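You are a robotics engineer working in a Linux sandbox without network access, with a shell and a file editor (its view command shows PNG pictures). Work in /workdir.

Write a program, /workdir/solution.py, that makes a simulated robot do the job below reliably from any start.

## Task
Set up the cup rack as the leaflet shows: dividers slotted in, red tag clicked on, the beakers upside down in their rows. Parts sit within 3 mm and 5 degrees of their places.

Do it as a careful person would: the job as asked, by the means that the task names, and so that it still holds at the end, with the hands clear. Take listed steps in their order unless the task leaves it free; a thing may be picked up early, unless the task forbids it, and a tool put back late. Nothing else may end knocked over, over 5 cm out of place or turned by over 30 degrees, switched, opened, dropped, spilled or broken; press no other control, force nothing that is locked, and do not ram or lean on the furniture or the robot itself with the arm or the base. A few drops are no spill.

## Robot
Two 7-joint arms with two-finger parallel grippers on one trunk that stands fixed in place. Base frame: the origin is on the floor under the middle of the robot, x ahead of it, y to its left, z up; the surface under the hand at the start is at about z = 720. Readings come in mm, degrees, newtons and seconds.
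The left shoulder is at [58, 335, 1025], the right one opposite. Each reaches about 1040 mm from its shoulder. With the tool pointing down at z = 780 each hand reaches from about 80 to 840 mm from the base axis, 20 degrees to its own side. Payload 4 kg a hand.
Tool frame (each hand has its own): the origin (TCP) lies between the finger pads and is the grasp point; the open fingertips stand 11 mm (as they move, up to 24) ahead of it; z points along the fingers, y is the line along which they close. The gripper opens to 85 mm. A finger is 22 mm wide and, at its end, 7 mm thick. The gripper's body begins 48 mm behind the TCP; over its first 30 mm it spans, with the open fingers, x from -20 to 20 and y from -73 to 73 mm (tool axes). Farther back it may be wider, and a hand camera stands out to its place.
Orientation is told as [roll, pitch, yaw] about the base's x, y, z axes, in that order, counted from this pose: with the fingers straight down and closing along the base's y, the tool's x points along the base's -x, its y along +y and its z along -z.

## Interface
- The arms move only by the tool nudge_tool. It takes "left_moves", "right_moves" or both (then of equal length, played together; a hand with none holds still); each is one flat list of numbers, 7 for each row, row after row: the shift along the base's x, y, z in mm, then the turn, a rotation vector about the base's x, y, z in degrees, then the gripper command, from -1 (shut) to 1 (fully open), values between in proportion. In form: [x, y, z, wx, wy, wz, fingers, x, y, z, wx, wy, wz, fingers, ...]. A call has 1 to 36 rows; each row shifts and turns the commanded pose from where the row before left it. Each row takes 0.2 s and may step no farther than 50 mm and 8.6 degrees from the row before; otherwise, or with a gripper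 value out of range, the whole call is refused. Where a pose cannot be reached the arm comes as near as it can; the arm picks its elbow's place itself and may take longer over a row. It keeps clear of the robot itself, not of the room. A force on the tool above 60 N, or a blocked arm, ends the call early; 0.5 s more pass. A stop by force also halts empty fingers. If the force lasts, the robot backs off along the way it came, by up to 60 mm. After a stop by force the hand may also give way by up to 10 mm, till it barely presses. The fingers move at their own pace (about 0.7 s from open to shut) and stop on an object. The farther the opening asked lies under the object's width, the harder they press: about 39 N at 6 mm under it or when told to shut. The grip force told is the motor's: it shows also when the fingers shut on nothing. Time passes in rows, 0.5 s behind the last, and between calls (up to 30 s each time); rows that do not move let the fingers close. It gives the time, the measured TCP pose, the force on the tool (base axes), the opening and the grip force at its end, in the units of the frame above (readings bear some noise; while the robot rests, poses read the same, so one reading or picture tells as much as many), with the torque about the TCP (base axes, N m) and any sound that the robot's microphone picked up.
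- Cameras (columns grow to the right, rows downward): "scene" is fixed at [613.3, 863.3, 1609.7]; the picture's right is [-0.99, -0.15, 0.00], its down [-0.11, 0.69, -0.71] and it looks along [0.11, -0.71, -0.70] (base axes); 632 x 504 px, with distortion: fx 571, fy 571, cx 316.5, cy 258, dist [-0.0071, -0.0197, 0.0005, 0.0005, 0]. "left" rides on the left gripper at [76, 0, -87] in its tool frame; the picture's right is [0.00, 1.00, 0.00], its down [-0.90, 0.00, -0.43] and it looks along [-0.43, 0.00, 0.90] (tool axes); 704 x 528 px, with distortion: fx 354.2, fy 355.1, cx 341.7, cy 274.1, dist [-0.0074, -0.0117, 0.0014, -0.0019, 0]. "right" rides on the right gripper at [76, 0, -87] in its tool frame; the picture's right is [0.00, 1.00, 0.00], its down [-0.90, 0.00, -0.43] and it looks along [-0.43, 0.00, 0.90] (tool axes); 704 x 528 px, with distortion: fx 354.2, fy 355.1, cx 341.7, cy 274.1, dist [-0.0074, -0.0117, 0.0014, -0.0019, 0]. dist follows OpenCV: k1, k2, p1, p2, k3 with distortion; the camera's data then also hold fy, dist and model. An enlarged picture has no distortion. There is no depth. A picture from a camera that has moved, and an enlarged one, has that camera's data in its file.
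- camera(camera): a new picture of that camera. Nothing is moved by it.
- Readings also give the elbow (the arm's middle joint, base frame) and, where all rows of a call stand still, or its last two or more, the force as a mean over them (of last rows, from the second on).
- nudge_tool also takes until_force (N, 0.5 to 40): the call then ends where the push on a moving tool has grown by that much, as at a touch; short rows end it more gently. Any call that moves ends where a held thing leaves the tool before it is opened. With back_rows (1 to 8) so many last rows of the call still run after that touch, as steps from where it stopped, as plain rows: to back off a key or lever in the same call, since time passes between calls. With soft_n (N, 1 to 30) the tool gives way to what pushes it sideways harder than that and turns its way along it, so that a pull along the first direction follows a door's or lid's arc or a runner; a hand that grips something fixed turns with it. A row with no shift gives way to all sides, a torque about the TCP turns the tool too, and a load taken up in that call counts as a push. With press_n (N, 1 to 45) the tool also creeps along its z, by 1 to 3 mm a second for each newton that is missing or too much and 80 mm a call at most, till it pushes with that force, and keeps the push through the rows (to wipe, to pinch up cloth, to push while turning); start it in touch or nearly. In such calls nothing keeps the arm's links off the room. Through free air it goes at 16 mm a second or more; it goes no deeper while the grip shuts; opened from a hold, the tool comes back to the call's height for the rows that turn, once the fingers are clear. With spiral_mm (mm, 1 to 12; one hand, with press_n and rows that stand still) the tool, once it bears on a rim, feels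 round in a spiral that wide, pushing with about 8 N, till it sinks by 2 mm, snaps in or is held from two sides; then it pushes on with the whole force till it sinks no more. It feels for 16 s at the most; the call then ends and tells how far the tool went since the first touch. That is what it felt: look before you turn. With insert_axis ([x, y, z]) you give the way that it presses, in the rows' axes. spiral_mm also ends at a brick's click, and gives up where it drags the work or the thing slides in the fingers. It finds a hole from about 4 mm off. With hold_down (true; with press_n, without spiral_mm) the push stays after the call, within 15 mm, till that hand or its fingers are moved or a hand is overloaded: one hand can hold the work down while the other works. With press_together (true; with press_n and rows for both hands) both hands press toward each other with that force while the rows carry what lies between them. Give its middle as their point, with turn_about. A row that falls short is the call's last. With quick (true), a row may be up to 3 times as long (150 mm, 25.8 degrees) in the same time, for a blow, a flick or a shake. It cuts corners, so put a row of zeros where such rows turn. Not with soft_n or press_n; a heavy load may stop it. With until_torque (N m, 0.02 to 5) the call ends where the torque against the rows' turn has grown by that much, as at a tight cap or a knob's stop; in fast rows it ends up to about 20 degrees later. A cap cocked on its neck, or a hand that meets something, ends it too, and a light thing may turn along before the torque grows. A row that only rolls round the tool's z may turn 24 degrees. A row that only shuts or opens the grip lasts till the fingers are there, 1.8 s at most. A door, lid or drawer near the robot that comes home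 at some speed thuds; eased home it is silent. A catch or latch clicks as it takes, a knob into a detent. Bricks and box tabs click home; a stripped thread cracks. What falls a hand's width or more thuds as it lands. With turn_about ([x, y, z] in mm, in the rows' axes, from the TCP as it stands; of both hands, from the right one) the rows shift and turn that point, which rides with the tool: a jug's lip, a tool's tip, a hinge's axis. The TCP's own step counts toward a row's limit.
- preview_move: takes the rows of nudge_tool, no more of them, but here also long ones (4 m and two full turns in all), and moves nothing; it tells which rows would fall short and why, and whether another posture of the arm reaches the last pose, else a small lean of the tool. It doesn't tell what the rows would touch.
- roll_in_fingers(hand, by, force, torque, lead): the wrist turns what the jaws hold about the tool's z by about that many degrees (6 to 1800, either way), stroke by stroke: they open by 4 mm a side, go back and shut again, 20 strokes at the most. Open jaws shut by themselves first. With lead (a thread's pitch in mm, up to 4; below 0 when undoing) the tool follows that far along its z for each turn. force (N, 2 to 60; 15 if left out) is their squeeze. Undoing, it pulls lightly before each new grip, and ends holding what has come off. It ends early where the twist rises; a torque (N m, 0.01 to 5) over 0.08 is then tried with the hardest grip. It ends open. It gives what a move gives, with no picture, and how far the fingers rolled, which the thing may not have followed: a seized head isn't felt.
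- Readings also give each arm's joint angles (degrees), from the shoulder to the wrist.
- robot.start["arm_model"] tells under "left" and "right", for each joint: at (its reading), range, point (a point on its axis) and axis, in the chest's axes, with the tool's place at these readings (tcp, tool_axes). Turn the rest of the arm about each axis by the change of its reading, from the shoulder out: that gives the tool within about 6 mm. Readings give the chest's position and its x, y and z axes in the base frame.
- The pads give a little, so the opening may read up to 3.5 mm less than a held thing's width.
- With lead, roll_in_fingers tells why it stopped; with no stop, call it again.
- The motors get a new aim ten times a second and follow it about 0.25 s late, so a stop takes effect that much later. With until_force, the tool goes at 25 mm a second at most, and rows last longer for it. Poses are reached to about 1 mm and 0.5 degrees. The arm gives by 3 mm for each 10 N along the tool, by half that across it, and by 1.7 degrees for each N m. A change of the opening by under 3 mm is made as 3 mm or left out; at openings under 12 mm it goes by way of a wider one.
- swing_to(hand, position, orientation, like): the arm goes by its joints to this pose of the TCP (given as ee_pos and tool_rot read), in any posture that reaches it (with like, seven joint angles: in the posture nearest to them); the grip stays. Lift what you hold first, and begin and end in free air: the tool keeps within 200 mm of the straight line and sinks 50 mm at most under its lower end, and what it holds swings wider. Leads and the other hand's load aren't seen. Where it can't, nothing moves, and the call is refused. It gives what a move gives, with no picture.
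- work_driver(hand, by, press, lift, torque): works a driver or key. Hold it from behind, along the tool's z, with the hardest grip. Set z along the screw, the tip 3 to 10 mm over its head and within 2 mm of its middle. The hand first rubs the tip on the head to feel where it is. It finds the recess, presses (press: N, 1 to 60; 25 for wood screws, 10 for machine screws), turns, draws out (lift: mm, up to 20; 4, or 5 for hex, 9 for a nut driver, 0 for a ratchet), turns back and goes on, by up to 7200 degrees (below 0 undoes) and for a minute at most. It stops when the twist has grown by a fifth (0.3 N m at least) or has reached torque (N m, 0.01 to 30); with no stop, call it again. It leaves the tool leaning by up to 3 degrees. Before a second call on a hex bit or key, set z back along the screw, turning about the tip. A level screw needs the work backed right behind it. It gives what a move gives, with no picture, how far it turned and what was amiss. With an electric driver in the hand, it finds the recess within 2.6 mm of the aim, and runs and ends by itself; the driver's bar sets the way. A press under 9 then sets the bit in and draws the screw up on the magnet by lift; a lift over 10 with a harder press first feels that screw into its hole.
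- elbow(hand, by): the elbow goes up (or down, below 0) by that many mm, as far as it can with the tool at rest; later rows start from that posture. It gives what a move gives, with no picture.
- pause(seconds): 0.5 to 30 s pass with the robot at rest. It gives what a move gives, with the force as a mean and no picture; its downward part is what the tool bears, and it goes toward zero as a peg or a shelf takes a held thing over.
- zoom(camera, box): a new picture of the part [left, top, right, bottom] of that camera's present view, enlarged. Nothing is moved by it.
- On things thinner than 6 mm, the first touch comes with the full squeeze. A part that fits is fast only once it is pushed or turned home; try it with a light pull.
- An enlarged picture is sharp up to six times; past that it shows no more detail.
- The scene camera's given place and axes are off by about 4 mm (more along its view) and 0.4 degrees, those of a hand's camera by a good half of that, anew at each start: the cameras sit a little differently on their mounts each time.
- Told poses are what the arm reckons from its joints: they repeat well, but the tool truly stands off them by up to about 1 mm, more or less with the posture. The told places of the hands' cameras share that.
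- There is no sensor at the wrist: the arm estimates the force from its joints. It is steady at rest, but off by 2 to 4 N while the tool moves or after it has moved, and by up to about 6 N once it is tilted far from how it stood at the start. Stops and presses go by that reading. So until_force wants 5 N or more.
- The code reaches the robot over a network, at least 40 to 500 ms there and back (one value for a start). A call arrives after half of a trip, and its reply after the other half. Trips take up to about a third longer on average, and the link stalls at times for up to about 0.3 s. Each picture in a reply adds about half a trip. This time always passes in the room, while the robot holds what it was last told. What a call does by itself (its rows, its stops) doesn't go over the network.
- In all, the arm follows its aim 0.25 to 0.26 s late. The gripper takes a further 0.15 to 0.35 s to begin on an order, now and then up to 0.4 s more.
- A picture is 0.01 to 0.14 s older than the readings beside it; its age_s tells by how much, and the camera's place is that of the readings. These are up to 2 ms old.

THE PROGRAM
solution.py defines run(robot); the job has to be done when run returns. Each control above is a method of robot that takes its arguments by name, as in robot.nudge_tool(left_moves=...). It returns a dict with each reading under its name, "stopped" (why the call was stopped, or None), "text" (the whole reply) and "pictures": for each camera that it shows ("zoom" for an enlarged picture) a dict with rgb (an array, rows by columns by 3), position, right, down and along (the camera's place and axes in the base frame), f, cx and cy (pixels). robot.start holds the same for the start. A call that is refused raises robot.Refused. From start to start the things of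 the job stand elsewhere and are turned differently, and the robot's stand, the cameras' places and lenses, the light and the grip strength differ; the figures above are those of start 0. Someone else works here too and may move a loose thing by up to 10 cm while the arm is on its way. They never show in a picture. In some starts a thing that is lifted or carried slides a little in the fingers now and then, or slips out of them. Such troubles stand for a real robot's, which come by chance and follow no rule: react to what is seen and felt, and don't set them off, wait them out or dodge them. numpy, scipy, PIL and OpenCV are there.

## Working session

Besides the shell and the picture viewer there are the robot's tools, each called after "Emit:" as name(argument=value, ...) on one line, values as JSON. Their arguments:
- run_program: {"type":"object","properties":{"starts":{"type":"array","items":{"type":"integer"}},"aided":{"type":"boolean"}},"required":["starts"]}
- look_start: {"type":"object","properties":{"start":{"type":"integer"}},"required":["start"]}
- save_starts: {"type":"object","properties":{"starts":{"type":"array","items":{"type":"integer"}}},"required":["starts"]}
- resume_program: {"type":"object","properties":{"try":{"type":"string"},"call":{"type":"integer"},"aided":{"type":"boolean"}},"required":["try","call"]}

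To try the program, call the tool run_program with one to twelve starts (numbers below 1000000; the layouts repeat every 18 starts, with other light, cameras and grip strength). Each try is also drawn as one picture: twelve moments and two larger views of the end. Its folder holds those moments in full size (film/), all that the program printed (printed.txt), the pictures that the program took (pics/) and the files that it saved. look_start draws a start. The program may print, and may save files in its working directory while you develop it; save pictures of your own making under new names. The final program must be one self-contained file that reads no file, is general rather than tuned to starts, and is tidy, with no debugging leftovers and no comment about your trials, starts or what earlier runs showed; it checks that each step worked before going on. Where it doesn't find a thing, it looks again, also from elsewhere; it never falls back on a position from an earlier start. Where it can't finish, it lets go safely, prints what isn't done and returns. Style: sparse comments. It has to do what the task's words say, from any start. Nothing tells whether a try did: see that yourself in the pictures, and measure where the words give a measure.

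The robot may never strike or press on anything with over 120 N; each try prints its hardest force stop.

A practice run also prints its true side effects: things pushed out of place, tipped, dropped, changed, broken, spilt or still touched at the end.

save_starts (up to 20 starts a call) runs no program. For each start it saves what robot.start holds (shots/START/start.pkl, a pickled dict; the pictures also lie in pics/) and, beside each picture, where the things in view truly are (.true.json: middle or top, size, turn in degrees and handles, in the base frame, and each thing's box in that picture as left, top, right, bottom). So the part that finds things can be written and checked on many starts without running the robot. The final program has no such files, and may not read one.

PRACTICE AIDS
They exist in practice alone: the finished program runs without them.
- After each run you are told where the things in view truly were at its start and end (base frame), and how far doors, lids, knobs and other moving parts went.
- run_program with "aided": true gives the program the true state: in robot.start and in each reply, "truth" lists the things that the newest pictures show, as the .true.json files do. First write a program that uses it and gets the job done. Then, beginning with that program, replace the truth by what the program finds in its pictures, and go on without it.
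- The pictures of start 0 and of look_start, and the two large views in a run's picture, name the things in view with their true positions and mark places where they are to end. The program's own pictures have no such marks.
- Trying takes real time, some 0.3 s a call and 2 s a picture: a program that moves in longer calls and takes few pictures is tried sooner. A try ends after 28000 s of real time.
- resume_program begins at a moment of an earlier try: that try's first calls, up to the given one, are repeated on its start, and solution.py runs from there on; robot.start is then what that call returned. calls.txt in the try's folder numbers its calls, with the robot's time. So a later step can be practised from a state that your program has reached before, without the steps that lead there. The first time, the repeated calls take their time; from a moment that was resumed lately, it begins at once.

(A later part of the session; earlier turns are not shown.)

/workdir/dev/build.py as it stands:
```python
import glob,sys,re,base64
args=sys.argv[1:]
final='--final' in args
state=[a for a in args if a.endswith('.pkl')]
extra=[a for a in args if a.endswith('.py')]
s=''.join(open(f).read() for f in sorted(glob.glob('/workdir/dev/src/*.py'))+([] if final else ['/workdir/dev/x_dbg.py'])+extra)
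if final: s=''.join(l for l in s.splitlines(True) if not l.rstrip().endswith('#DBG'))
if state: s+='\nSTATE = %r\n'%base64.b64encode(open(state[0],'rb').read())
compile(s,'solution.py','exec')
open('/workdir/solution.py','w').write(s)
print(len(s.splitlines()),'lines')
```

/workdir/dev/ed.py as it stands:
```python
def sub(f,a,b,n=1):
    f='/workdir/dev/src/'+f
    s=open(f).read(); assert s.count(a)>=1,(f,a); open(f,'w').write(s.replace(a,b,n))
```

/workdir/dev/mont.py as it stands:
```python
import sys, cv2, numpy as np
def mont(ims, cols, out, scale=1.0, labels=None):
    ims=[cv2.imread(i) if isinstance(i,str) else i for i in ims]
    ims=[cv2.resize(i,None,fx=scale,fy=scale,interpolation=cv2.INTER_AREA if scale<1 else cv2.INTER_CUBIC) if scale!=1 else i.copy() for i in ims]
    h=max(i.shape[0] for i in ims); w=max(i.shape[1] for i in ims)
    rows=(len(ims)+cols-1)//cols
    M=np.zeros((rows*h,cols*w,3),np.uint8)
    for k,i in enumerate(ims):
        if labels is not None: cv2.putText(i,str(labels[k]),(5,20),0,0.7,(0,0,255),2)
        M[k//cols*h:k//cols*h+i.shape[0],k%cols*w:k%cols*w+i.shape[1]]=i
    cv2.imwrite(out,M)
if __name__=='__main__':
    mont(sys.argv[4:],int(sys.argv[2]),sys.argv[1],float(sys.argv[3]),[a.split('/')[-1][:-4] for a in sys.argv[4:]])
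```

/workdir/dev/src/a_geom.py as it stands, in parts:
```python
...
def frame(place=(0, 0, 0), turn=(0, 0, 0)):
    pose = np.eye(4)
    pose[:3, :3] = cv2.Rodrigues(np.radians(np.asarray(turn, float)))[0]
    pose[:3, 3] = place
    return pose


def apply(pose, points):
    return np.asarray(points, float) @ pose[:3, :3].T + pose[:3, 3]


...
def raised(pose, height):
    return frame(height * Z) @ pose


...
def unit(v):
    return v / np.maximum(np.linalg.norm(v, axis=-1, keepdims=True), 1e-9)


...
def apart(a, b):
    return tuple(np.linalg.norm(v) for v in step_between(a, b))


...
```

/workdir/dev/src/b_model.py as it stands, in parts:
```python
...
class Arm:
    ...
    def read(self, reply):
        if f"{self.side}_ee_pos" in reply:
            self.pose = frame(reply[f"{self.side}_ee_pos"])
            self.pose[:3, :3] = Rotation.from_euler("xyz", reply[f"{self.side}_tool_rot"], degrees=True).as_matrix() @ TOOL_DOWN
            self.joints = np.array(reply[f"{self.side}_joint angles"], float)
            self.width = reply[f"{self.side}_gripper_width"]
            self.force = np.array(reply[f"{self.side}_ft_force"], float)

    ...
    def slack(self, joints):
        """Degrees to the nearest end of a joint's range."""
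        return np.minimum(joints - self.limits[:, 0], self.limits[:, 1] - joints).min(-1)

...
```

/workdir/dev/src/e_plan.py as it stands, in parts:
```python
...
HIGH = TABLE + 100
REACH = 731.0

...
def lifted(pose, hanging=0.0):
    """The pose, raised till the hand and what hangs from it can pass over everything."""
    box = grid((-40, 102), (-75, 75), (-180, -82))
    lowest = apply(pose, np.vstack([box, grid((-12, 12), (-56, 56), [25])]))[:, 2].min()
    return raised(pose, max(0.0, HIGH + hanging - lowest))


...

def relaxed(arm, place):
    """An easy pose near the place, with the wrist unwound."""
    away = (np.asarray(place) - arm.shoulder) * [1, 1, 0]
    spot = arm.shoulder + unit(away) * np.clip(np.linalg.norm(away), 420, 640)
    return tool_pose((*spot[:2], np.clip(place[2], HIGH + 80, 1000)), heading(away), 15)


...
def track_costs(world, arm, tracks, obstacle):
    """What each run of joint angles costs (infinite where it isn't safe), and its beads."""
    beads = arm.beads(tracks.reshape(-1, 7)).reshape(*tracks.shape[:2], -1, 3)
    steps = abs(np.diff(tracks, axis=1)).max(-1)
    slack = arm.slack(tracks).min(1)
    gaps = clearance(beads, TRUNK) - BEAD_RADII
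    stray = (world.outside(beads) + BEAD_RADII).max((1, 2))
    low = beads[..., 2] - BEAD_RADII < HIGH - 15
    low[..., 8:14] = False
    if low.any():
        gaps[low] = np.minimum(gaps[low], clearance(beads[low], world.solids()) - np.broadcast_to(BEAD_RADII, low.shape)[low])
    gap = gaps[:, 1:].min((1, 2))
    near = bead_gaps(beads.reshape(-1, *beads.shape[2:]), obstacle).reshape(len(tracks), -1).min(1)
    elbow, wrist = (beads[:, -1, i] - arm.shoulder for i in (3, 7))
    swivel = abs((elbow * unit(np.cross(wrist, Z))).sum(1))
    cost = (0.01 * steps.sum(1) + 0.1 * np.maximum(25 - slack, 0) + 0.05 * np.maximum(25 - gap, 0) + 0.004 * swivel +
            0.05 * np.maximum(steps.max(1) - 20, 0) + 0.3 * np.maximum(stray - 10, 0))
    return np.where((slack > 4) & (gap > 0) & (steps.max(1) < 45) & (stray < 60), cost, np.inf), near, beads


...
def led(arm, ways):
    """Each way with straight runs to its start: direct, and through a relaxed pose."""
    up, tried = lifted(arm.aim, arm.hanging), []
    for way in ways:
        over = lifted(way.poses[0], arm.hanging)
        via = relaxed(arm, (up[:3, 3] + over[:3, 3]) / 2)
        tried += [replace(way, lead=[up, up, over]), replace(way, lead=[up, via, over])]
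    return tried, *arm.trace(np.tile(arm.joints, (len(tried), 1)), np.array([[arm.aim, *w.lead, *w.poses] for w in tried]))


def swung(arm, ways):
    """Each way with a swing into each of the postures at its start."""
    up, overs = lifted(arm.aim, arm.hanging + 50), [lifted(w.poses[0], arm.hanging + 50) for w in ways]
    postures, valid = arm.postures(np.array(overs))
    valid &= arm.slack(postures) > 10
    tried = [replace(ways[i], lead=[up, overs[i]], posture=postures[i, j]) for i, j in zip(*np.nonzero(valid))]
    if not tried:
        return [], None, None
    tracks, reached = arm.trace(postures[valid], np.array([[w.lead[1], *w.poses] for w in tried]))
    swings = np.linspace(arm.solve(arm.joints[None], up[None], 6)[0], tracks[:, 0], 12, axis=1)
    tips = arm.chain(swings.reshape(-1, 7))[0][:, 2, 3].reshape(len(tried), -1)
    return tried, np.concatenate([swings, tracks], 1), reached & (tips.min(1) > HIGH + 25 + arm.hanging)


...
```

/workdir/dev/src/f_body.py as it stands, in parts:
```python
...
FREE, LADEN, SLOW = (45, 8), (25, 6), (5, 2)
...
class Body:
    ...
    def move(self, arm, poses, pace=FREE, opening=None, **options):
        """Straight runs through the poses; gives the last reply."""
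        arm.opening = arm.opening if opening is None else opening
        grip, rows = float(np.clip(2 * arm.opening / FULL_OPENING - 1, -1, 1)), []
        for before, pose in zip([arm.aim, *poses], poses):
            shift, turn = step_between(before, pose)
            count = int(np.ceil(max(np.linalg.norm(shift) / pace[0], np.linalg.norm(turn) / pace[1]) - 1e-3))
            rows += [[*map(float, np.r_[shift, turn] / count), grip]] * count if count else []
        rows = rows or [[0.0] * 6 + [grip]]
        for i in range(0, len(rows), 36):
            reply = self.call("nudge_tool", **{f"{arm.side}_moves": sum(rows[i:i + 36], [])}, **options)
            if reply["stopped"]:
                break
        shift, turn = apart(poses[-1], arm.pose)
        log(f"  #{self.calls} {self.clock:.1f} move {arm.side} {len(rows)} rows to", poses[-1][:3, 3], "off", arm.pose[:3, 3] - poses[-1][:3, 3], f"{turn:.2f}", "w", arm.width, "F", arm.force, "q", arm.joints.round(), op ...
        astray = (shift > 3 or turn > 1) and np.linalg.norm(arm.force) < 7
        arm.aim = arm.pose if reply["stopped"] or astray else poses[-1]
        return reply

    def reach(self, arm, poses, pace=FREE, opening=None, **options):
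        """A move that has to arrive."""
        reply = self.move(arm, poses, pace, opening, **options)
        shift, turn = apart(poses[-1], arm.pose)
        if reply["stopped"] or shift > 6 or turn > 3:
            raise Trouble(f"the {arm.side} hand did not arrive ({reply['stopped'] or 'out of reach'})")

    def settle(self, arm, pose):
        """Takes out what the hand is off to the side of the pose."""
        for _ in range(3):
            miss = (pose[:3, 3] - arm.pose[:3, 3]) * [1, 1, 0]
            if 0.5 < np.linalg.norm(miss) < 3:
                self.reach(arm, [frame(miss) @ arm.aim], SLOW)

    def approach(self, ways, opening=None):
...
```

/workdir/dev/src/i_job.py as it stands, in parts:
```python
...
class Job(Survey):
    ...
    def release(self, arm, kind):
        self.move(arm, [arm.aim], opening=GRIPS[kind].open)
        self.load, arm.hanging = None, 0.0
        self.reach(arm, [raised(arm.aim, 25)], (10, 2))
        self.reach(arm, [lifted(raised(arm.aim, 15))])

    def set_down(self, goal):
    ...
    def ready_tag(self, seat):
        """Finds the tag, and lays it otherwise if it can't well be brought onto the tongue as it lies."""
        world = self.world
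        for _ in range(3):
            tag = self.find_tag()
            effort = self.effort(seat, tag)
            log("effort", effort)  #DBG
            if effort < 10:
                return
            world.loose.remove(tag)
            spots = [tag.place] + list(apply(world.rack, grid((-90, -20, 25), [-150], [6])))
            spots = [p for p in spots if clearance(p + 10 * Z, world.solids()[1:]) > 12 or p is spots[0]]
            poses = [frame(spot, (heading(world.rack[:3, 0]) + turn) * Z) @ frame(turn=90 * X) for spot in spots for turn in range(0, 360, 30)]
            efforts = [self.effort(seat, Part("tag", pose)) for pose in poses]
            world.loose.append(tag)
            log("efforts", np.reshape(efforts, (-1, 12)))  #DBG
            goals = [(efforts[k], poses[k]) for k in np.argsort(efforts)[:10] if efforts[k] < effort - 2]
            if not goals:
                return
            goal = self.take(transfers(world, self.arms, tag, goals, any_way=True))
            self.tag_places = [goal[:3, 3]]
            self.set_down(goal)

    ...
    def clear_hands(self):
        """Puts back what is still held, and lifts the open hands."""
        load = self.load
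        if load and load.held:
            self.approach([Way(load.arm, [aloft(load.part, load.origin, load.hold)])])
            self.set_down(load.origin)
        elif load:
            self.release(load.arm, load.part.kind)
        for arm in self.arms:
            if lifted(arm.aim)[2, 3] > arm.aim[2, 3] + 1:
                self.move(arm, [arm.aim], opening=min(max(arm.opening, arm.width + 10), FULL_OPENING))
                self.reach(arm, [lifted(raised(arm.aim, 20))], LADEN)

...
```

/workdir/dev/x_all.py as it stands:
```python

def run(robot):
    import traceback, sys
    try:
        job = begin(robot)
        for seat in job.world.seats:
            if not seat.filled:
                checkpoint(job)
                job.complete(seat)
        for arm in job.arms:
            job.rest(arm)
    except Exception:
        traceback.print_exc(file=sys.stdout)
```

```bash
cd /workdir; python3 - <<'EOF'
exec(open('dev/ed.py').read())
sub('f_body.py','''        astray = (shift > 3 or turn > 1) and np.linalg.norm(arm.force) < 7
        arm.aim = arm.pose if reply["stopped"] or astray else poses[-1]
''','''        cut_short = reply["stopped"] or "out of reach" in reply["text"] or "press_n" in options
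        arm.aim = arm.pose if cut_short else poses[-1]
''')
sub('f_body.py','''        shift, turn = apart(poses[-1], arm.pose)
        log(f"  #''','''        shift, turn = apart(poses[-1], arm.pose)  #DBG
        log(f"  #''')
sub('f_body.py','''        reply = self.move(arm, poses, pace, opening, **options)
        shift, turn = apart(poses[-1], arm.pose)
''','''        reply = self.move(arm, poses, pace, opening, **options)
        shift, turn = apart(arm.aim, arm.pose)
        if (shift > 3.5 or turn > 1.5) and np.linalg.norm(arm.force) < 8:
            # A press leaves the commanded pose beyond the measured one.
            arm.aim = arm.pose
            reply = self.move(arm, poses[-1:], SLOW, **options)
        shift, turn = apart(poses[-1], arm.pose)
''')
sub('f_body.py','''        for _ in range(3):
            miss = (pose[:3, 3] - arm.pose[:3, 3]) * [1, 1, 0]
            if 0.5 < np.linalg.norm(miss) < 3:
                self.reach(arm, [frame(miss) @ arm.aim], SLOW)
''','''        miss = (pose[:3, 3] - arm.pose[:3, 3]) * [1, 1, 0]
        if 0.6 < np.linalg.norm(miss) < 3.5:
            self.move(arm, [frame(0.75 * miss) @ arm.aim], SLOW)
''')
sub('e_plan.py','''def relaxed(''','''def clear_of(arm, pose, hanging):
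    """The lifted pose, drawn in where the arm would be stretched."""
    pose = lifted(pose, hanging)
    wrist = apply(pose, -WRIST * Z) - arm.shoulder
    spare = np.sqrt(max((REACH - 6) ** 2 - wrist[2] ** 2, 0)) - np.linalg.norm(wrist[:2])
    return frame(min(spare, 0) * unit(wrist * [1, 1, 0])) @ pose


def relaxed(''')
sub('e_plan.py','REACH = 731.0','REACH = 728.0')
sub('e_plan.py','up, tried = lifted(arm.aim, arm.hanging), []','up, tried = clear_of(arm, arm.aim, arm.hanging), []')
sub('e_plan.py','over = lifted(way.poses[0], arm.hanging)','over = clear_of(arm, way.poses[0], arm.hanging)')
sub('e_plan.py','up, overs = lifted(arm.aim, arm.hanging + 50), [lifted(w.poses[0], arm.hanging + 50) for w in ways]','up, *overs = (clear_of(arm, pose, arm.hanging + 50) for pose in [arm.aim] + [w.poses[0] for w in ways])')
sub('e_plan.py','''            0.05 * np.maximum(steps.max(1) - 20, 0) + 0.3 * np.maximum(stray - 10, 0))''','''            0.05 * np.maximum(steps.max(1) - 20, 0) + 0.3 * np.maximum(stray - 10, 0) + 0.06 * np.maximum(35 - bend, 0))''')
sub('e_plan.py','''    slack = arm.slack(tracks).min(1)
''','''    slack, bend = arm.slack(tracks).min(1), tracks[:, 1:, 3].min(1)
''')
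sub('i_job.py','''        self.move(arm, [arm.aim], opening=GRIPS[kind].open)
        self.load, arm.hanging = None, 0.0
        self.reach(arm, [raised(arm.aim, 25)], (10, 2))
        self.reach(arm, [lifted(raised(arm.aim, 15))])
''','''        push = arm.pose[2, 3] - arm.aim[2, 3]
        if push > 3:
            self.move(arm, [raised(arm.aim, push - 1.5)], SLOW)
        self.move(arm, [arm.aim], opening=GRIPS[kind].open)
        self.load, arm.hanging = None, 0.0
        self.reach(arm, [raised(arm.aim, 30)], (10, 2))
        self.reach(arm, [clear_of(arm, raised(arm.aim, 10), 0)])
''')
sub('i_job.py','self.reach(arm, [lifted(raised(arm.aim, 20))], LADEN)','self.reach(arm, [raised(arm.aim, 20), clear_of(arm, raised(arm.aim, 25), 0)], LADEN)')
EOF
python3 dev/build.py dev/x_all.py; (timeout 550 python3 dev/sim.py 0 2 4 5 8 9 10 11 12 > /tmp/s1.txt 2>&1 &  timeout 550 python3 dev/sim.py 1 3 6 7 13 14 15 16 17 > /tmp/s2.txt 2>&1; wait); cat /tmp/s1.txt /tmp/s2.txt | grep -v "red tag" | cut -c1-150
```

```text
1627 lines
== 0 18
== 2 18
== 4 18
   no rest
== 5 18
== 8 18
== 9 18
== 10 18
   back long divider r c11.0 [ -1. -45.]->[ 90. -45.] [-15  92 -83  33  41  73  81] slack 27 33 0.3+0.8s
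   brown beaker 1 r c11.9 [ -0. -22.]->[ 30. -22.] SWING [ 10  72 -44  44  47  54 -11] slack 38 366 0.4+2.1s
== 11 18
   back long divider l c8.9 [ -0. -53.]->[-90. -53.] [ 10  85  -7  25 130 -68 -81] slack 23 44 0.3+0.2s
   right short divider l c7.6 [  0. -45.]->[ -0. -45.] [ 49  72  -4  49  60  43 -89] slack 28 32 0.2+0.4s
   brown beaker 1 r c9.7 [ -0. -22.]->[ 30. -22.] SWING [ 24  66   6  45 -11  48  13] slack 40 366 0.4+1.6s
== 12 18
== 1 16
   brown beaker 4 NONE 0
   white beaker 4 NONE 0
== 3 16
   brown beaker 4 NONE 0
   white beaker 4 NONE 0
== 6 17
   brown beaker 4 NONE 0
== 7 17
   green beaker 4 NONE 0
== 13 16
   brown beaker 4 NONE 0
   white beaker 4 NONE 0
== 14 18
   back long divider l c7.4 [ -0. -35.]->[-91. -35.] [  5  84 -55  25  22  69  75] slack 21 40 0.3+0.1s
   front long divider l c6.0 [ -0. -15.]->[-91. -15.] [ 15  75 -43  36  30  68  55] slack 19 30 0.2+0.3s
== 15 16
   green beaker 3 NONE 0
   green beaker 4 NONE 0
== 16 17
   back long divider l c7.9 [ -0. -35.]->[-90. -35.] [  6  86 -58  22  25  70  73] slack 18 30 0.3+0.1s
   front long divider l c6.3 [ -0. -15.]->[-90. -15.] [ 17  77 -46  32  33  71  54] slack 18 30 0.2+0.3s
   green beaker 4 NONE 0
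== 17 18
   back long divider l c7.8 [-12. -35.]->[-90. -35.] [  9  83 -40  21   6  69  77] slack 17 21 0.2+0.1s
```

Emit:
run_program(starts=[5,0,1,3], aided=true)

```text
start 5: the program ran to its end; ended at 621 s after 410 calls; force stops 0; side effects: none; picture: runs/018_start5/film.png
truly, at the start (base frame, mm): 
truly, at the end (base frame, mm): cup rack middle [718.0, -16.0, 747.0], turned -90.0 degrees; long divider middle [692.0, -16.0, 749.0], turned 90.0 degrees; long divider middle [761.0, -16.0, 749.0], turned 90.0 degrees; short divider middle [726.0, 53.0, 749.0], turned 180.0 degrees; short divider middle [726.0, -17.0, 749.0], turned -180.0 degrees; short divider middle [727.0, -86.0, 749.0], turned -180.0 degrees; espresso beaker middle [657.0, 18.0, 765.0], turned 43.0 degrees; espresso beaker middle [657.0, -51.0, 765.0], turned 14.0 degrees; espresso beaker middle [656.0, 87.0, 765.0], turned 44.0 degrees; espresso beaker middle [658.0, -120.0, 765.0], turned 29.0 degrees; espresso beaker middle [727.0, 87.0, 765.0], turned 29.0 degrees; espresso beaker middle [725.0, -119.0, 765.0], turned 13.0 degrees; espresso beaker middle [726.0, 18.0, 765.0], turned 28.0 degrees; espresso beaker middle [726.0, -52.0, 765.0], turned 29.0 degrees; espresso beaker middle [795.0, -120.0, 765.0], turned 29.0 degrees; espresso beaker middle [795.0, -51.0, 765.0], turned 29.0 degrees
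left short divider: the left hand did not arrive (stopped in row 1 (left hand): the held thing left the tool; the commanded pose is now the measured one)

start 0: the program ran to its end; ended at 661 s after 443 calls; force stops 0; side effects: rack green3 is still touched; picture: runs/018_start0/film.png
truly, at the start (base frame, mm): 
truly, at the end (base frame, mm): cup rack middle [718.0, 33.0, 747.0], turned -90.0 degrees; long divider middle [761.0, 34.0, 749.0], turned 90.0 degrees; long divider middle [691.0, 33.0, 749.0], turned 90.0 degrees; short divider middle [726.0, 103.0, 749.0], turned -180.0 degrees; short divider middle [727.0, 33.0, 749.0], turned -180.0 degrees; short divider middle [727.0, -36.0, 749.0], turned -180.0 degrees; espresso beaker middle [616.0, -260.0, 763.0], turned 1.0 degrees; espresso beaker middle [614.0, -186.0, 763.0], turned 1.0 degrees; espresso beaker middle [763.0, -331.0, 763.0], turned 1.0 degrees; espresso beaker middle [617.0, -334.0, 763.0], turned 1.0 degrees; espresso beaker middle [716.0, 77.0, 774.0], turned 42.0 degrees; espresso beaker middle [725.0, 137.0, 765.0], turned 32.0 degrees; espresso beaker middle [762.0, -257.0, 763.0], turned 1.0 degrees; espresso beaker middle [736.0, 51.0, 840.0], turned 12.0 degrees; espresso beaker middle [795.0, 69.0, 765.0], turned 31.0 degrees; espresso beaker middle [796.0, 0.0, 765.0], turned 16.0 degrees
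red tag: the right arm did not swing through
red tag: the right arm did not swing through
red tag: the left hand did not arrive (stopped in row 25 (left hand): the held thing left the tool; the commanded pose is now the measured one)
green beaker 2: the right hand did not arrive (stopped in row 4 (right hand): the held thing left the tool; the commanded pose is now the measured one)
green beaker 2: it does not go in
green beaker 2: it does not go in
green beaker 2: it does not go in
green beaker 2: the right hand did not arrive (out of reach)
Traceback (most recent call last):
  File "solution.py", line 1623, in run
    job.complete(seat)
    ~~~~~~~~~~~~^^^^^^
  File "solution.py", line 1576, in complete
    raise Trouble(f"the {seat.name} could not be put in")
<run_path>.Trouble: the green beaker 2 could not be put in

start 1: the program ran to its end; ended at 564 s after 344 calls; force stops 0; side effects: none; picture: runs/018_start1/film.png
truly, at the start (base frame, mm): 
truly, at the end (base frame, mm): cup rack middle [698.0, 40.0, 747.0], turned -93.0 degrees; long divider middle [741.0, 38.0, 749.0], turned 87.0 degrees; long divider middle [672.0, 42.0, 749.0], turned 87.0 degrees; short divider middle [710.0, 108.0, 749.0], turned 177.0 degrees; short divider middle [706.0, 40.0, 749.0], turned 177.0 degrees; short divider middle [702.0, -29.0, 749.0], turned 177.0 degrees; espresso beaker middle [636.0, 9.0, 765.0], turned 36.0 degrees; espresso beaker middle [639.0, 77.0, 765.0], turned 6.0 degrees; espresso beaker middle [642.0, 147.0, 765.0], turned 36.0 degrees; espresso beaker middle [631.0, -59.0, 765.0], turned 21.0 degrees; espresso beaker middle [712.0, 143.0, 765.0], turned 36.0 degrees; espresso beaker middle [709.0, 75.0, 765.0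], turned 36.0 degrees; espresso beaker middle [701.0, -63.0, 765.0], turned 22.0 degrees; espresso beaker middle [704.0, 6.0, 765.0], turned 6.0 degrees; espresso beaker middle [777.0, 70.0, 765.0], turned 36.0 degrees; espresso beaker middle [774.0, 1.0, 765.0], turned 22.0 degrees

start 3: the program ran to its end; ended at 580 s after 401 calls; force stops 0; side effects: none; picture: runs/018_start3/film.png
truly, at the start (base frame, mm): 
truly, at the end (base frame, mm): cup rack middle [718.0, -16.0, 747.0], turned -90.0 degrees; long divider middle [761.0, -16.0, 749.0], turned 90.0 degrees; long divider middle [692.0, -16.0, 749.0], turned 90.0 degrees; short divider middle [727.0, 53.0, 749.0], turned 180.0 degrees; short divider middle [727.0, -16.0, 749.0], turned 180.0 degrees; short divider middle [726.0, -86.0, 749.0], turned 180.0 degrees; espresso beaker middle [655.0, 19.0, 765.0], turned 44.0 degrees; espresso beaker middle [657.0, -50.0, 765.0], turned 15.0 degrees; espresso beaker middle [656.0, 89.0, 765.0], turned 44.0 degrees; espresso beaker middle [656.0, -118.0, 765.0], turned 45.0 degrees; espresso beaker middle [726.0, 87.0, 765.0], turned 31.0 degrees; espresso beaker middle [725.0, -50.0, 765.0], turned 16.0 degrees; espresso beaker middle [725.0, -118.0, 765.0], turned 15.0 degrees; espresso beaker middle [725.0, 19.0, 765.0], turned 29.0 degrees; espresso beaker middle [794.0, -50.0, 765.0], turned 29.0 degrees; espresso beaker middle [795.0, 88.0, 765.0], turned 29.0 degrees
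```

```bash
cd /workdir; python3 dev/rep.py 018
```

```text
== 018_start0   #443 660.6 m
    effort inf
    effort 5.363243754070798
    TROUBLE red tag: the right arm did not swing through
    effort 5.357579352497263
    TROUBLE red tag: the right arm did not swing through
      #157 254.9 move left 28 rows to [556.7  65.7 846.7] off [ 1.6 -8.5 29.6] 8.35 w 19.9 F [ 0.5  0.  -0.1]   stopped in row 25 (left hand): the held thing left the tool; the commanded pose is now the measured one heard: thud
    TROUBLE red tag: the left hand did not arrive (stopped in row 25 (left hand): the held thing left the tool; the commanded pose is now the measured one)
    effort 9.648941007017953
      #308 471.8 move right 4 rows to [719.9  63.1 859.3] off [-0.4  0.5  1. ] 0.39 w 37.6 F [0.3 0.9 2.5]   stopped in row 4 (right hand): the held thing left the tool; the commanded pose is now the measured one 
    TROUBLE green beaker 2: the right hand did not arrive (stopped in row 4 (right hand): the held thing left the tool; the commanded pose is now the measured one)
    TROUBLE green beaker 2: it does not go in
      held [1.04, -1.06, -3.59] ypr [0.0, 0.0, -0.0] share 0.97
    TROUBLE green beaker 2: it does not go in
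    TROUBLE green beaker 2: it does not go in
    TROUBLE green beaker 2: the right hand did not arrive (out of reach)
    bl0.1/z0.4(0.72) fl2.9/z-0.0 rs3.7/z0.6 ms3.8/z0.4 ls3.9/z0.7 rt0.1/z1.2 b0.8 b0.5 b0.4 b0.3 g1.9 g1.6 g2.3
    ['  File "solution.py", line 1576, in complete', '    raise Trouble(f"the {seat.name} could not be put in")', '<run_path>.Trouble: the green beaker 2 could not be put in']
== 018_start1   #344 564.4 m
    effort inf
    effort 4.93138810665016
      #137 239.0 move left 1 rows to [565.1 -53.6 799.1] off [ -3.3   1.  -14.2] 1.11 w 30.0 F [-0.4 -1.5  5. ]  {'press_n': 12, 'spiral_mm': 3, 'insert_axis': [0.0, 0.0, -1.0]} stopped in row 1 (left hand): it sank and bears again, o
    bl3.5/z0.6 fl3.8/z0.4 rs3.4/z-0.1 ms3.5/z0.2 ls4.2/z0.9 rt0.1/z1.3 b0.8 b1.4 b0.0 b0.2 g1.3 g1.7 g0.6 g0.8 w0.5 w1.6 w0.7 w0.8
== 018_start3   #401 580.0 m
    effort inf
    effort 5.97771629401861
      #143 216.9 move left 1 rows to [ 587.2 -117.9  798.6] off [ -2.7   1.5 -13.9] 1.17 w 29.9 F [ 1.1 -0.7  2.4]  {'press_n': 12, 'spiral_mm': 3, 'insert_axis': [0.0, 0.0, -1.0]} stopped in row 1 (left hand): it sank and bears again
    bl3.8/z0.2 fl1.2/z-0.1(0.63) rs3.7/z0.1 ms3.8/z0.5 ls4.0/z0.7 rt0.1/z1.1 b0.8 b2.0 b1.1 b1.5 b1.1 g1.7 g0.3 g1.2 g2.8 g0.7 g1.5 w1.3 w1.5 w0.3 w1.8
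== 018_start5   #410 621.0 m
      #101 158.8 move left 12 rows to [718.2  53.4 837.7] off [ 26.3 237.7 -36.7] 0.39 w 0.0 F [0.6 0.8 1.1]   stopped in row 1 (left hand): the held thing left the tool; the commanded pose is now the measured one 
    TROUBLE left short divider: the left hand did not arrive (stopped in row 1 (left hand): the held thing left the tool; the commanded pose is now the measured one)
    effort 6.632604963407726
      held [0.35, 1.1, 0.34] ypr [-0.58, -0.09, -0.96] share 0.71
    bl3.0/z0.1 fl0.9/z-0.2(0.7) rs3.8/z-0.3 ms4.9/z0.9 ls3.8/z0.8 rt0.3/z1.3 b1.7 b2.9 b0.8 b0.6 b0.7 g1.8 g0.6 g1.2 g1.3 g1.3 w1.8 w1.0 w1.2 w1.0 w0.5
```

```bash
cd /workdir/runs/018_start0; grep -n "swung\|TROUBLE\|^tag\|^take tag" log.txt | cut -c1-200 | head -20; awk '/#30[2-9] |#31[0-9] /' log.txt | cut -c1-130; ls pics | tr '\n' ' ' | sed 's/[0-9]*_[a-z]*.json//g' | cut -c1-2500
```

```text
141:tag [564.16, 79.2, 725.99] ypr [27.0, 0.0, 90.0] mouth 116.99795587907825
149:take tag left cost 13.2 [564.16, 79.2, 725.99] ypr [27.0, 0.0, 90.0] -> [564.54, 78.73, 725.98] ypr [26.92, 0.0, 90.0] share 0.92
163:tag [563.44, 79.51, 725.99] ypr [-30.32, -0.0, 90.0] mouth 59.67622606784402
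166:take tag left cost 5.4 [563.44, 79.51, 725.99] ypr [-30.32, -0.0, 90.0] -> [563.65, 79.16, 725.95] ypr [-29.95, -0.0, 90.0] share 1.00
174:  swung right [-14.  66. -14.  43. -36.  87. 112.] [-17.  37. -12.  84. -16.  61.  52.]
175:TROUBLE red tag: the right arm did not swing through
187:tag [563.97, 79.47, 725.99] ypr [-30.28, -0.0, 90.0] mouth 59.715600057315484
190:take tag left cost 5.4 [563.97, 79.47, 725.99] ypr [-30.28, -0.0, 90.0] -> [564.1, 79.2, 725.95] ypr [-29.92, -0.0, 90.0] share 1.00
198:  swung right [-14.  66. -14.  43. -36.  88. 112.] [-13.  57. -10.  52. -33.  82.  98.]
199:TROUBLE red tag: the right arm did not swing through
201:TROUBLE red tag: the left hand did not arrive (stopped in row 25 (left hand): the held thing left the tool; the commanded pose is now the measured one)
210:tag [534.03, 89.75, 725.99] ypr [85.02, -0.0, 90.0] mouth 175.02353491897898
213:take tag left cost 9.6 [534.03, 89.75, 725.99] ypr [85.02, -0.0, 90.0] -> [533.42, 88.95, 726.01] ypr [85.27, -0.0, 90.0] share 0.92
380:TROUBLE green beaker 2: the right hand did not arrive (stopped in row 4 (right hand): the held thing left the tool; the commanded pose is now the measured one)
418:TROUBLE green beaker 2: it does not go in
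460:TROUBLE green beaker 2: it does not go in
502:TROUBLE green beaker 2: it does not go in
528:TROUBLE green beaker 2: the right hand did not arrive (out of reach)
  #302 464.6 move right 1 rows to [718.3  64.9 847.9] off [ 0.1 -0.7  0.3] 0.34 w 58.0 F [2.9 1.  2.9] q [ 39.  59.  21.  53. -23.
  #304 465.6 move right 1 rows to [718.3  64.9 832. ] off [-0.  -0.4  0.5] 0.36 w 58.4 F [0.3 0.6 5.1] q [ 39.  60.  20.  54. -23.
  #305 467.4 move right 6 rows to [718.3  64.9 802. ] off [-0.2 -0.2 -1.3] 0.41 w 58.0 F [0.6 0.2 3.2] q [ 39.  62.  20.  55. -23.
  #306 469.3 move right 1 rows to [718.3  64.9 802. ] off [-0.5 -0.1 -0.3] 0.41 w 46.0 F [0.1 2.8 1.5] q [ 39.  62.  19.  55. -23.
  #307 470.5 move right 3 rows to [718.3  64.9 817. ] off [ 0.1 -0.7 -0.6] 0.41 w 46.0 F [1.  2.6 2.1] q [ 39.  61.  20.  54. -23.
  #308 471.8 move right 4 rows to [719.9  63.1 859.3] off [-0.4  0.5  1. ] 0.39 w 37.6 F [0.3 0.9 2.5] q [ 38.  58.  20.  52. -22.
  #309 472.8 move right 1 rows to [719.5  63.6 860.3] off [-0.4  0.2  0.2] 0.22 w 57.5 F [-2.   1.2  2.4] q [ 38.  58.  20.  52. -
  #310 474.0 move right 3 rows to [719.5  63.6 890.3] off [-0.2 -0.1  0.2] 0.32 w 57.5 F [0.7 1.6 2.5] q [ 38.  57.  20.  50. -21.
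  #311 474.8 move right 1 rows to [719.5  63.6 900.3] off [-0.7  0.  -0.3] 0.32 w 57.5 F [0.3 1.6 1.7] q [ 38.  56.  21.  49. -21.
  #312 476.9 move right 3 rows to [681.7   7.4 986.2] off [-0.1  1.1 -0.5] 0.31 w 85.3 F [-0.3  1.6  3.2] q [ 36.  49.  21.  45. -
  #314 480.6 move right 7 rows to [ 674.1 -264.8 1036.7] off [ 0.5  0.7 -0.4] 0.01 w 85.3 F [1.9 1.9 2.9] q [ 20.  34.  27.  66. -
  #316 482.4 move right 2 rows to [ 584.2 -265.7 1036.7] off [ 0.3 -0.1 -0.7] 0.17 w 85.3 F [1.4 0.7 2.7] q [ 27.  22.  30.  86. -
  #318 485.2 move right 4 rows to [ 675.9 -153.6 1036.7] off [ 0.2 -1.   0.2] 0.21 w 85.3 F [ 0.4 -0.1  1.9] q [ 27.  37.  24.  59
 000_left.png  000_right.png  000_scene.png  001_scene.png  004_right.png  005_scene.png  007_left.png  010_left.png  012_left.png  021_left.png  022_zoom.png  033_left.png  034_zoom.png  038_left.png  049_left.png  050_zoom.png  061_left.png  062_zoom.png  065_left.png  074_left.png  075_zoom.png  086_left.png  087_zoom.png  089_left.png  097_left.png  098_zoom.png  108_left.png  109_zoom.png  112_left.png  121_left.png  122_zoom.png  132_left.png  133_zoom.png  136_zoom.png  140_left.png  154_zoom.png  156_left.png  174_left.png  176_zoom.png  179_left.png  194_left.png  196_zoom.png  198_left.png  205_left.png  206_zoom.png  223_left.png  224_zoom.png  227_right.png  233_right.png  241_right.png  243_right.png  250_right.png  258_right.png  260_right.png  267_right.png  276_right.png  279_right.png  285_right.png  295_right.png  297_right.png  303_right.png  311_right.png  313_right.png  319_right.png  326_right.png  328_right.png  335_right.png  343_right.png  345_right.png  356_right.png  358_right.png  360_right.png  362_right.png  364_right.png  366_right.png  369_right.png  375_right.png  379_right.png  383_right.png  396_right.png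  398_right.png  400_right.png  402_right.png  404_right.png  406_right.png  408_right.png  415_right.png  419_right.png  423_right.png  436_right.png  438_right.png  440_right.png  442_right.png  444_right.png  446_right.png  448_right.png  454_right.png  459_right.png  463_right.png  474_right.png  476_right.png  478_right.png  480_right.png  483_right.png  485_right.png  487_right.png 
```

View /workdir/runs/018_start0/film.png

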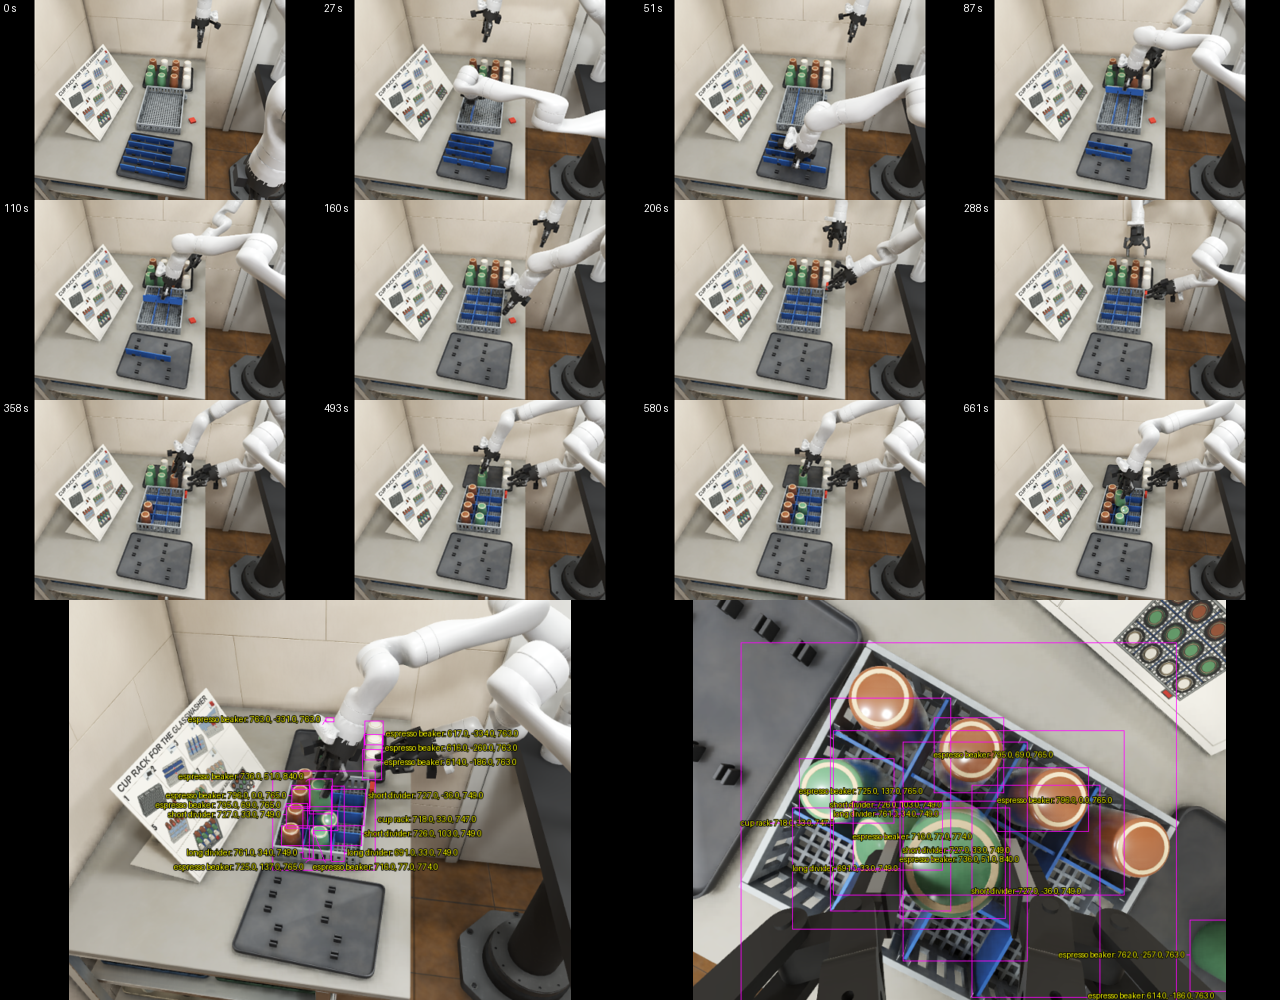

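```bash
cd /workdir; cat > dev/acc.py <<'EOF'
import sys,glob,re,numpy as np
np.set_printoptions(precision=1,suppress=True)
num=lambda s:np.array([float(x) for x in re.findall(r'-?\d+\.?\d*',s)])
for d in sorted(sum([glob.glob(f'/workdir/runs/{a}*') for a in sys.argv[1:]],[])):
    L=open(d+'/log.txt').read().splitlines(); print(d)
    for i,l in enumerate(L):
        if l.startswith('seated') and 'beaker' in l:
            j=i
            while not L[j].startswith('  held'): j-=1
            mv=[(num(re.search(r'to \[(.*?)\]',m).group(1)),num(re.search(r'off \[(.*?)\]',m).group(1)),m) for m in L[j:i] if ' move ' in m]
            tgt=mv[0][0]
            rel=[k for k,m in enumerate(mv) if float(re.search(r' w (\S+)',m[2]).group(1))>55][0]
            br=lambda s:[num(x) for x in re.findall(r'\[(.*?)\]',s)]
            r0,r1=br(L[j-1]),br(L[i-1]); v=br(l)[0]; a=np.radians(r1[1][0])
            b=np.array([v[0]*np.cos(a)-v[1]*np.sin(a),v[0]*np.sin(a)+v[1]*np.cos(a)])
            e0=(mv[rel-1][0]+mv[rel-1][1]-tgt)[:2]; e1=(mv[rel][0]+mv[rel][1]-tgt)[:2]
            print(l[7:15],'held',br(L[j])[0],'tcp',e0,e1,'seated',b,'rest',b-e0,'drack',(r1[0]-r0[0]),(r1[1]-r0[1]),'F',re.search(r'F (\[.*?\])',mv[rel-1][2]).group(1),'dz',mv[rel-1][1][2])
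EOF
python3 dev/acc.py 018_start3 018_start5; grep "^seated" runs/018_start1/log.txt | head -6
```

```text
/workdir/runs/018_start3
brown be held [ 1.6  0.5 -0.9] tcp [-0.1  0.4] [-0.1  0.4] seated [-0.7 -0.2] rest [-0.6 -0.6] drack [ 0.1 -0.   0.1] [-0.1 -0.2  0. ] F [ 0.1 -1.1  0.1] dz 5.6
brown be held [ 0.5 -2.7  0.3] tcp [-0.4  0.3] [-0.4  0.3] seated [-1.8  1. ] rest [-1.4  0.7] drack [ 0.1  0.1 -0.1] [-0.   0.   0.1] F [-0.1 -1.2 -0.4] dz 5.5
brown be held [ 0.2 -3.  -0.2] tcp [0.5 0.4] [0.5 0.4] seated [-0.5  0.9] rest [-1.   0.5] drack [0.  0.6 0.9] [-0.  0.  0.] F [ 1.2 -1.9 -0.3] dz 5.0
brown be held [-0.8 -1.9 -0.3] tcp [-0.9  0. ] [-0.8  0. ] seated [-1.4  0.6] rest [-0.5  0.6] drack [ 0.2 -0.2  0. ] [-0.1  0.2 -0. ] F [ 0.3 -1.5  1.8] dz 1.5
brown be held [ 0.2 -1.4  0.4] tcp [ 0.  -0.5] [ 0.  -0.5] seated [-0.8  0.8] rest [-0.8  1.3] drack [ 0.1 -0.6 -1. ] [-0.   0.1  0. ] F [-1.2 -1.5  1.9] dz 1.5
green be held [-0.7 -1.4 -0.9] tcp [-0.4  0.2] [-0.3 -1. ] seated [-1.3  1. ] rest [-0.9  0.8] drack [ 0.4 -0.5 -0.5] [-0.1 -0.1 -0.1] F [-1.6 -0.5  1.7] dz 1.6
green be held [-0.6 -0.9 -0.1] tcp [ 0.4 -0.1] [ 0.5 -0.1] seated [0.3 0. ] rest [-0.1  0.1] drack [0.1 0.2 0.1] [ 0.1 -0.  -0.1] F [-1.  -0.6  0.9] dz 5.5
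green be held [-0.6 -1.  -0.4] tcp [0.  0.1] [0.1 0.1] seated [-1.2  0.4] rest [-1.2  0.3] drack [-0.2 -0.2  0.5] [ 0.  -0.   0.1] F [-0.3 -1.6  0.7] dz 4.8
green be held [ 0.1 -1.1 -0.2] tcp [0.1 1. ] [-0.2  0.4] seated [-0.5  2.7] rest [-0.6  1.7] drack [ 0.3 -0.8  0.2] [-0.1 -0.   0.1] F [-0.3 -0.1  2.4] dz 1.6
green be held [ 0.5 -1.2 -0.6] tcp [0.3 0.1] [0.3 0.1] seated [0.1 0.7] rest [-0.2  0.6] drack [ 0.1 -0.1 -0.2] [0.  0.  0.1] F [0.7 0.  1.7] dz 3.9
green be held [-0.2 -1.1 -0.3] tcp [0.  0.5] [-0.5  0.1] seated [-0.5  1.4] rest [-0.5  0.9] drack [ 0.6 -0.8 -0.4] [ 0.  -0.1 -0.2] F [-1.8 -0.7  2.6] dz 1.5
white be held [-0.5 -1.4  0.5] tcp [0.8 0.3] [ 0.3 -0.7] seated [-0.3  1.3] rest [-1.1  1. ] drack [-0.2 -0.5  0.6] [-0.   0.1  0.2] F [-0.3 -0.2  0.7] dz 5.0
white be held [-0.2 -2.4  1.2] tcp [ 0.6 -0.2] [ 0.1 -0.7] seated [-1.5  0.4] rest [-2.1  0.6] drack [-0.  -0.   0.2] [ 0.1 -0.1  0.1] F [-1.2 -1.7 -0.3] dz 5.5
white be held [ 1.  -1.3  0.6] tcp [ 0.5 -0.7] [ 0.2 -0.6] seated [-0.  -0.3] rest [-0.5  0.4] drack [-0.1 -0.4 -0.4] [-0.1 -0.  -0.1] F [ 1.  -1.8  3. ] dz 1.6
white be held [-1.4 -2.3  1.2] tcp [0.3 0. ] [0.3 0. ] seated [-0.8  1.6] rest [-1.1  1.6] drack [-0.3 -0.4 -0.6] [-0.1 -0.1 -0.1] F [ 0.8 -0.6 -0.9] dz 4.5
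/workdir/runs/018_start5
brown be held [ 0.1 -1.7 -0.7] tcp [-0.3 -0.1] [-0.3  0. ] seated [-1.6 -0.4] rest [-1.3 -0.3] drack [ 0.8 -0.1  0.2] [ 0.1 -0.2 -0.1] F [-0.8  1.5 -0.5] dz 1.5
brown be held [ 0.5 -0.6  0.1] tcp [-0.5 -0.4] [-0.5 -0.7] seated [-2.2 -1.9] rest [-1.7 -1.5] drack [ 0.6 -0.   0.4] [ 0.  -0.1 -0. ] F [ 0.4  1.6 -0.5] dz 1.6
brown be held [ 0.2 -0.9 -0.5] tcp [-0.2 -0.4] [-0.2 -0.3] seated [-0.6 -0.5] rest [-0.4 -0.1] drack [0.2 0.  0.2] [-0.1  0.  -0. ] F [-0.2  0.7  0. ] dz 1.5
brown be held [-0.1 -0.7 -0.6] tcp [ 0.2 -0.2] [ 0.2 -0.2] seated [-0.5 -0.3] rest [-0.7 -0.1] drack [ 0.1  0.1 -0.1] [-0.   0.2  0. ] F [-0.3  0.7  0.7] dz 1.6
brown be held [ 0.2 -0.5 -1.1] tcp [0.  0.1] [0.  0.1] seated [-0.4 -0.5] rest [-0.4 -0.6] drack [ 0.  -0.2  0.3] [0.  0.  0.1] F [-0.7 -0.2  1.3] dz 1.5
green be held [-0.  -1.5 -0.2] tcp [-0.3 -0.1] [ 0.1 -0.6] seated [-1.6 -0.8] rest [-1.3 -0.7] drack [ 0.4  0.1 -0.5] [ 0.   0.  -0.1] F [-0.4  1.7 -2.7] dz 1.6
green be held [-0.1 -0.2 -0.6] tcp [0. 0.] [0.1 0. ] seated [-0.6  0.1] rest [-0.6  0.1] drack [-0.4  0.3 -0.4] [-0.   0.  -0.3] F [1.1 0.3 1.8] dz 4.4
green be held [-0.3 -0.9 -0.9] tcp [-1.  -0.3] [-0.8 -0.3] seated [-1.  -0.6] rest [-0.  -0.3] drack [-0.1 -0.   0.2] [ 0.  -0.1  0. ] F [0.3 1.8 0.7] dz 1.5
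green be held [-0.   0.2  0.1] tcp [-0.1  0. ] [-0.4 -0.3] seated [ 0.2 -1.3] rest [ 0.3 -1.3] drack [ 0.1 -0.2  0.1] [ 0.  -0.   0.1] F [0.9 0.5 0.7] dz 1.6
green be held [ 0.3 -0.7 -0.5] tcp [0.  0.5] [0.  0.5] seated [-0.9  0.9] rest [-0.9  0.4] drack [0.5 0.2 0.5] [ 0.1  0.1 -0. ] F [-0.9  0.2  0.7] dz 1.5
white be held [ 0.2 -0.7  0.7] tcp [-0.4 -0.8] [-0.4 -0.8] seated [-0.3 -1.8] rest [ 0.1 -1. ] drack [0.3 0.1 0. ] [ 0.  -0.1  0.2] F [ 0.7  0.4 -0.4] dz 1.5
white be held [ 0.1 -0.2  0. ] tcp [-0.5  0. ] [-0.5  0. ] seated [-0.9 -0.5] rest [-0.4 -0.5] drack [-0.2 -0.1  0.1] [ 0.  -0.   0.1] F [0.5 1.2 1. ] dz 4.8
white be held [ 0.2 -0.8  0.6] tcp [ 0.8 -0.7] [ 0.8 -0.7] seated [ 0.4 -1.1] rest [-0.4 -0.4] drack [ 0.  -0.2  0.1] [0.1 0.  0.1] F [-0.6  1.4  1.4] dz 5.1
white be held [0.5 0.1 0.6] tcp [-0.2 -0.5] [-0.3 -0.6] seated [-0.8 -0.6] rest [-0.6 -0.1] drack [ 0.1 -0.3 -0.2] [-0.1  0.2 -0.2] F [-1.4  0.9  1.4] dz 1.5
white be held [0.4 0.7 1. ] tcp [0.  0.1] [0.  0.1] seated [-0.2 -0.5] rest [-0.2 -0.6] drack [-0.1  0.   0.1] [ 0.  0. -0.] F [ 0.5  0.7 -0.6] dz 4.0
seated back long divider [3.5, 0.01, 0.58] ypr [-0.07, 0.06, 0.45] share 0.96
seated front long divider [3.83, -0.38, 0.43] ypr [0.06, 0.04, 0.26] share 0.96
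seated right short divider [-3.3, -0.64, -0.1] ypr [0.03, 0.18, 0.17] share 0.96
seated middle short divider [-3.54, 0.21, 0.25] ypr [-0.32, 0.38, 0.35] share 0.97
seated left short divider [-4.18, -0.63, 0.88] ypr [0.01, 0.01, 0.55] share 0.97
seated red tag [0.13, 0.07, 1.29] ypr [-179.18, -0.17, 0.86] share 0.99
```

```bash
cd /workdir; grep -n "^seated\|^  held" runs/018_start3/log.txt | sed -n 13,18p | cut -c1-100; ls runs/018_start3/fit_*.jpg | tr '\n' ' ' | sed 's#runs/018_start3/##g' | cut -c400-900; python3 dev/mont.py dev/a.png 3 0.75 runs/018_start0/pics/356_right.png runs/018_start0/pics/369_right.png runs/018_start0/pics/233_right.png runs/018_start3/fit_379.jpg runs/018_start3/fit_387.jpg runs/018_start0/pics/358_right.png 2>&1 | tail -1
```

```text
206:  held [1.58, 0.5, -0.93] ypr [0.0, 0.0, -0.0] share 1.00
215:seated brown beaker 1 [0.19, -0.73, 1.15] ypr [120.0, 0.0, 0.0] share 0.97
226:  held [0.48, -2.72, 0.31] ypr [-0.0, 0.0, 0.0] share 0.97
235:seated brown beaker 2 [-0.97, -1.77, 0.86] ypr [120.0, 0.0, 0.0] share 0.94
244:  held [0.2, -2.96, -0.24] ypr [0.0, 0.0, 0.0] share 0.97
252:seated brown beaker 2 [-0.94, -0.52, 0.92] ypr [120.0, 0.0, 0.0] share 0.96
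_139.jpg fit_154.jpg fit_155.jpg fit_158.jpg fit_164.jpg fit_172.jpg fit_175.jpg fit_181.jpg fit_189.jpg fit_191.jpg fit_197.jpg fit_204.jpg fit_206.jpg fit_212.jpg fit_221.jpg fit_223.jpg fit_229.jpg fit_238.jpg fit_240.jpg fit_246.jpg fit_255.jpg fit_257.jpg fit_263.jpg fit_271.jpg fit_273.jpg fit_279.jpg fit_286.jpg fit_288.jpg fit_294.jpg fit_303.jpg fit_305.jpg fit_311.jpg fit_318.jpg fit_320.jpg fit_326.jpg fit_335.jpg fit_337.jpg fit_343.jpg fit_350.jpg fit_352.jpg fit_358.jpg fit_366.jpg 
```

View /workdir/dev/a.png

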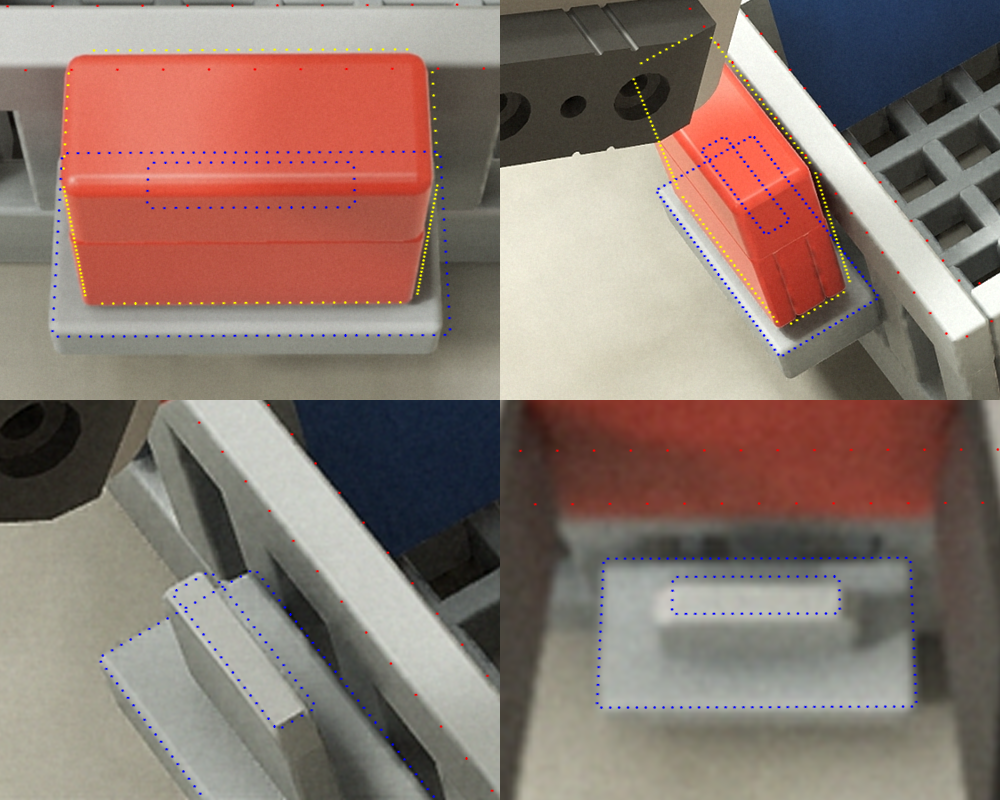

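```bash
cd /workdir; python3 dev/mont.py dev/a.png 3 0.75 runs/018_start0/pics/356_right.png runs/018_start0/pics/369_right.png runs/018_start0/pics/233_right.png runs/018_start3/fit_358.jpg runs/018_start3/fit_366.jpg runs/018_start0/pics/358_right.png; ls -la dev/a.png
```

```text
-rw-r--r-- 1 agent agent 1976418 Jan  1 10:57 dev/a.png
```

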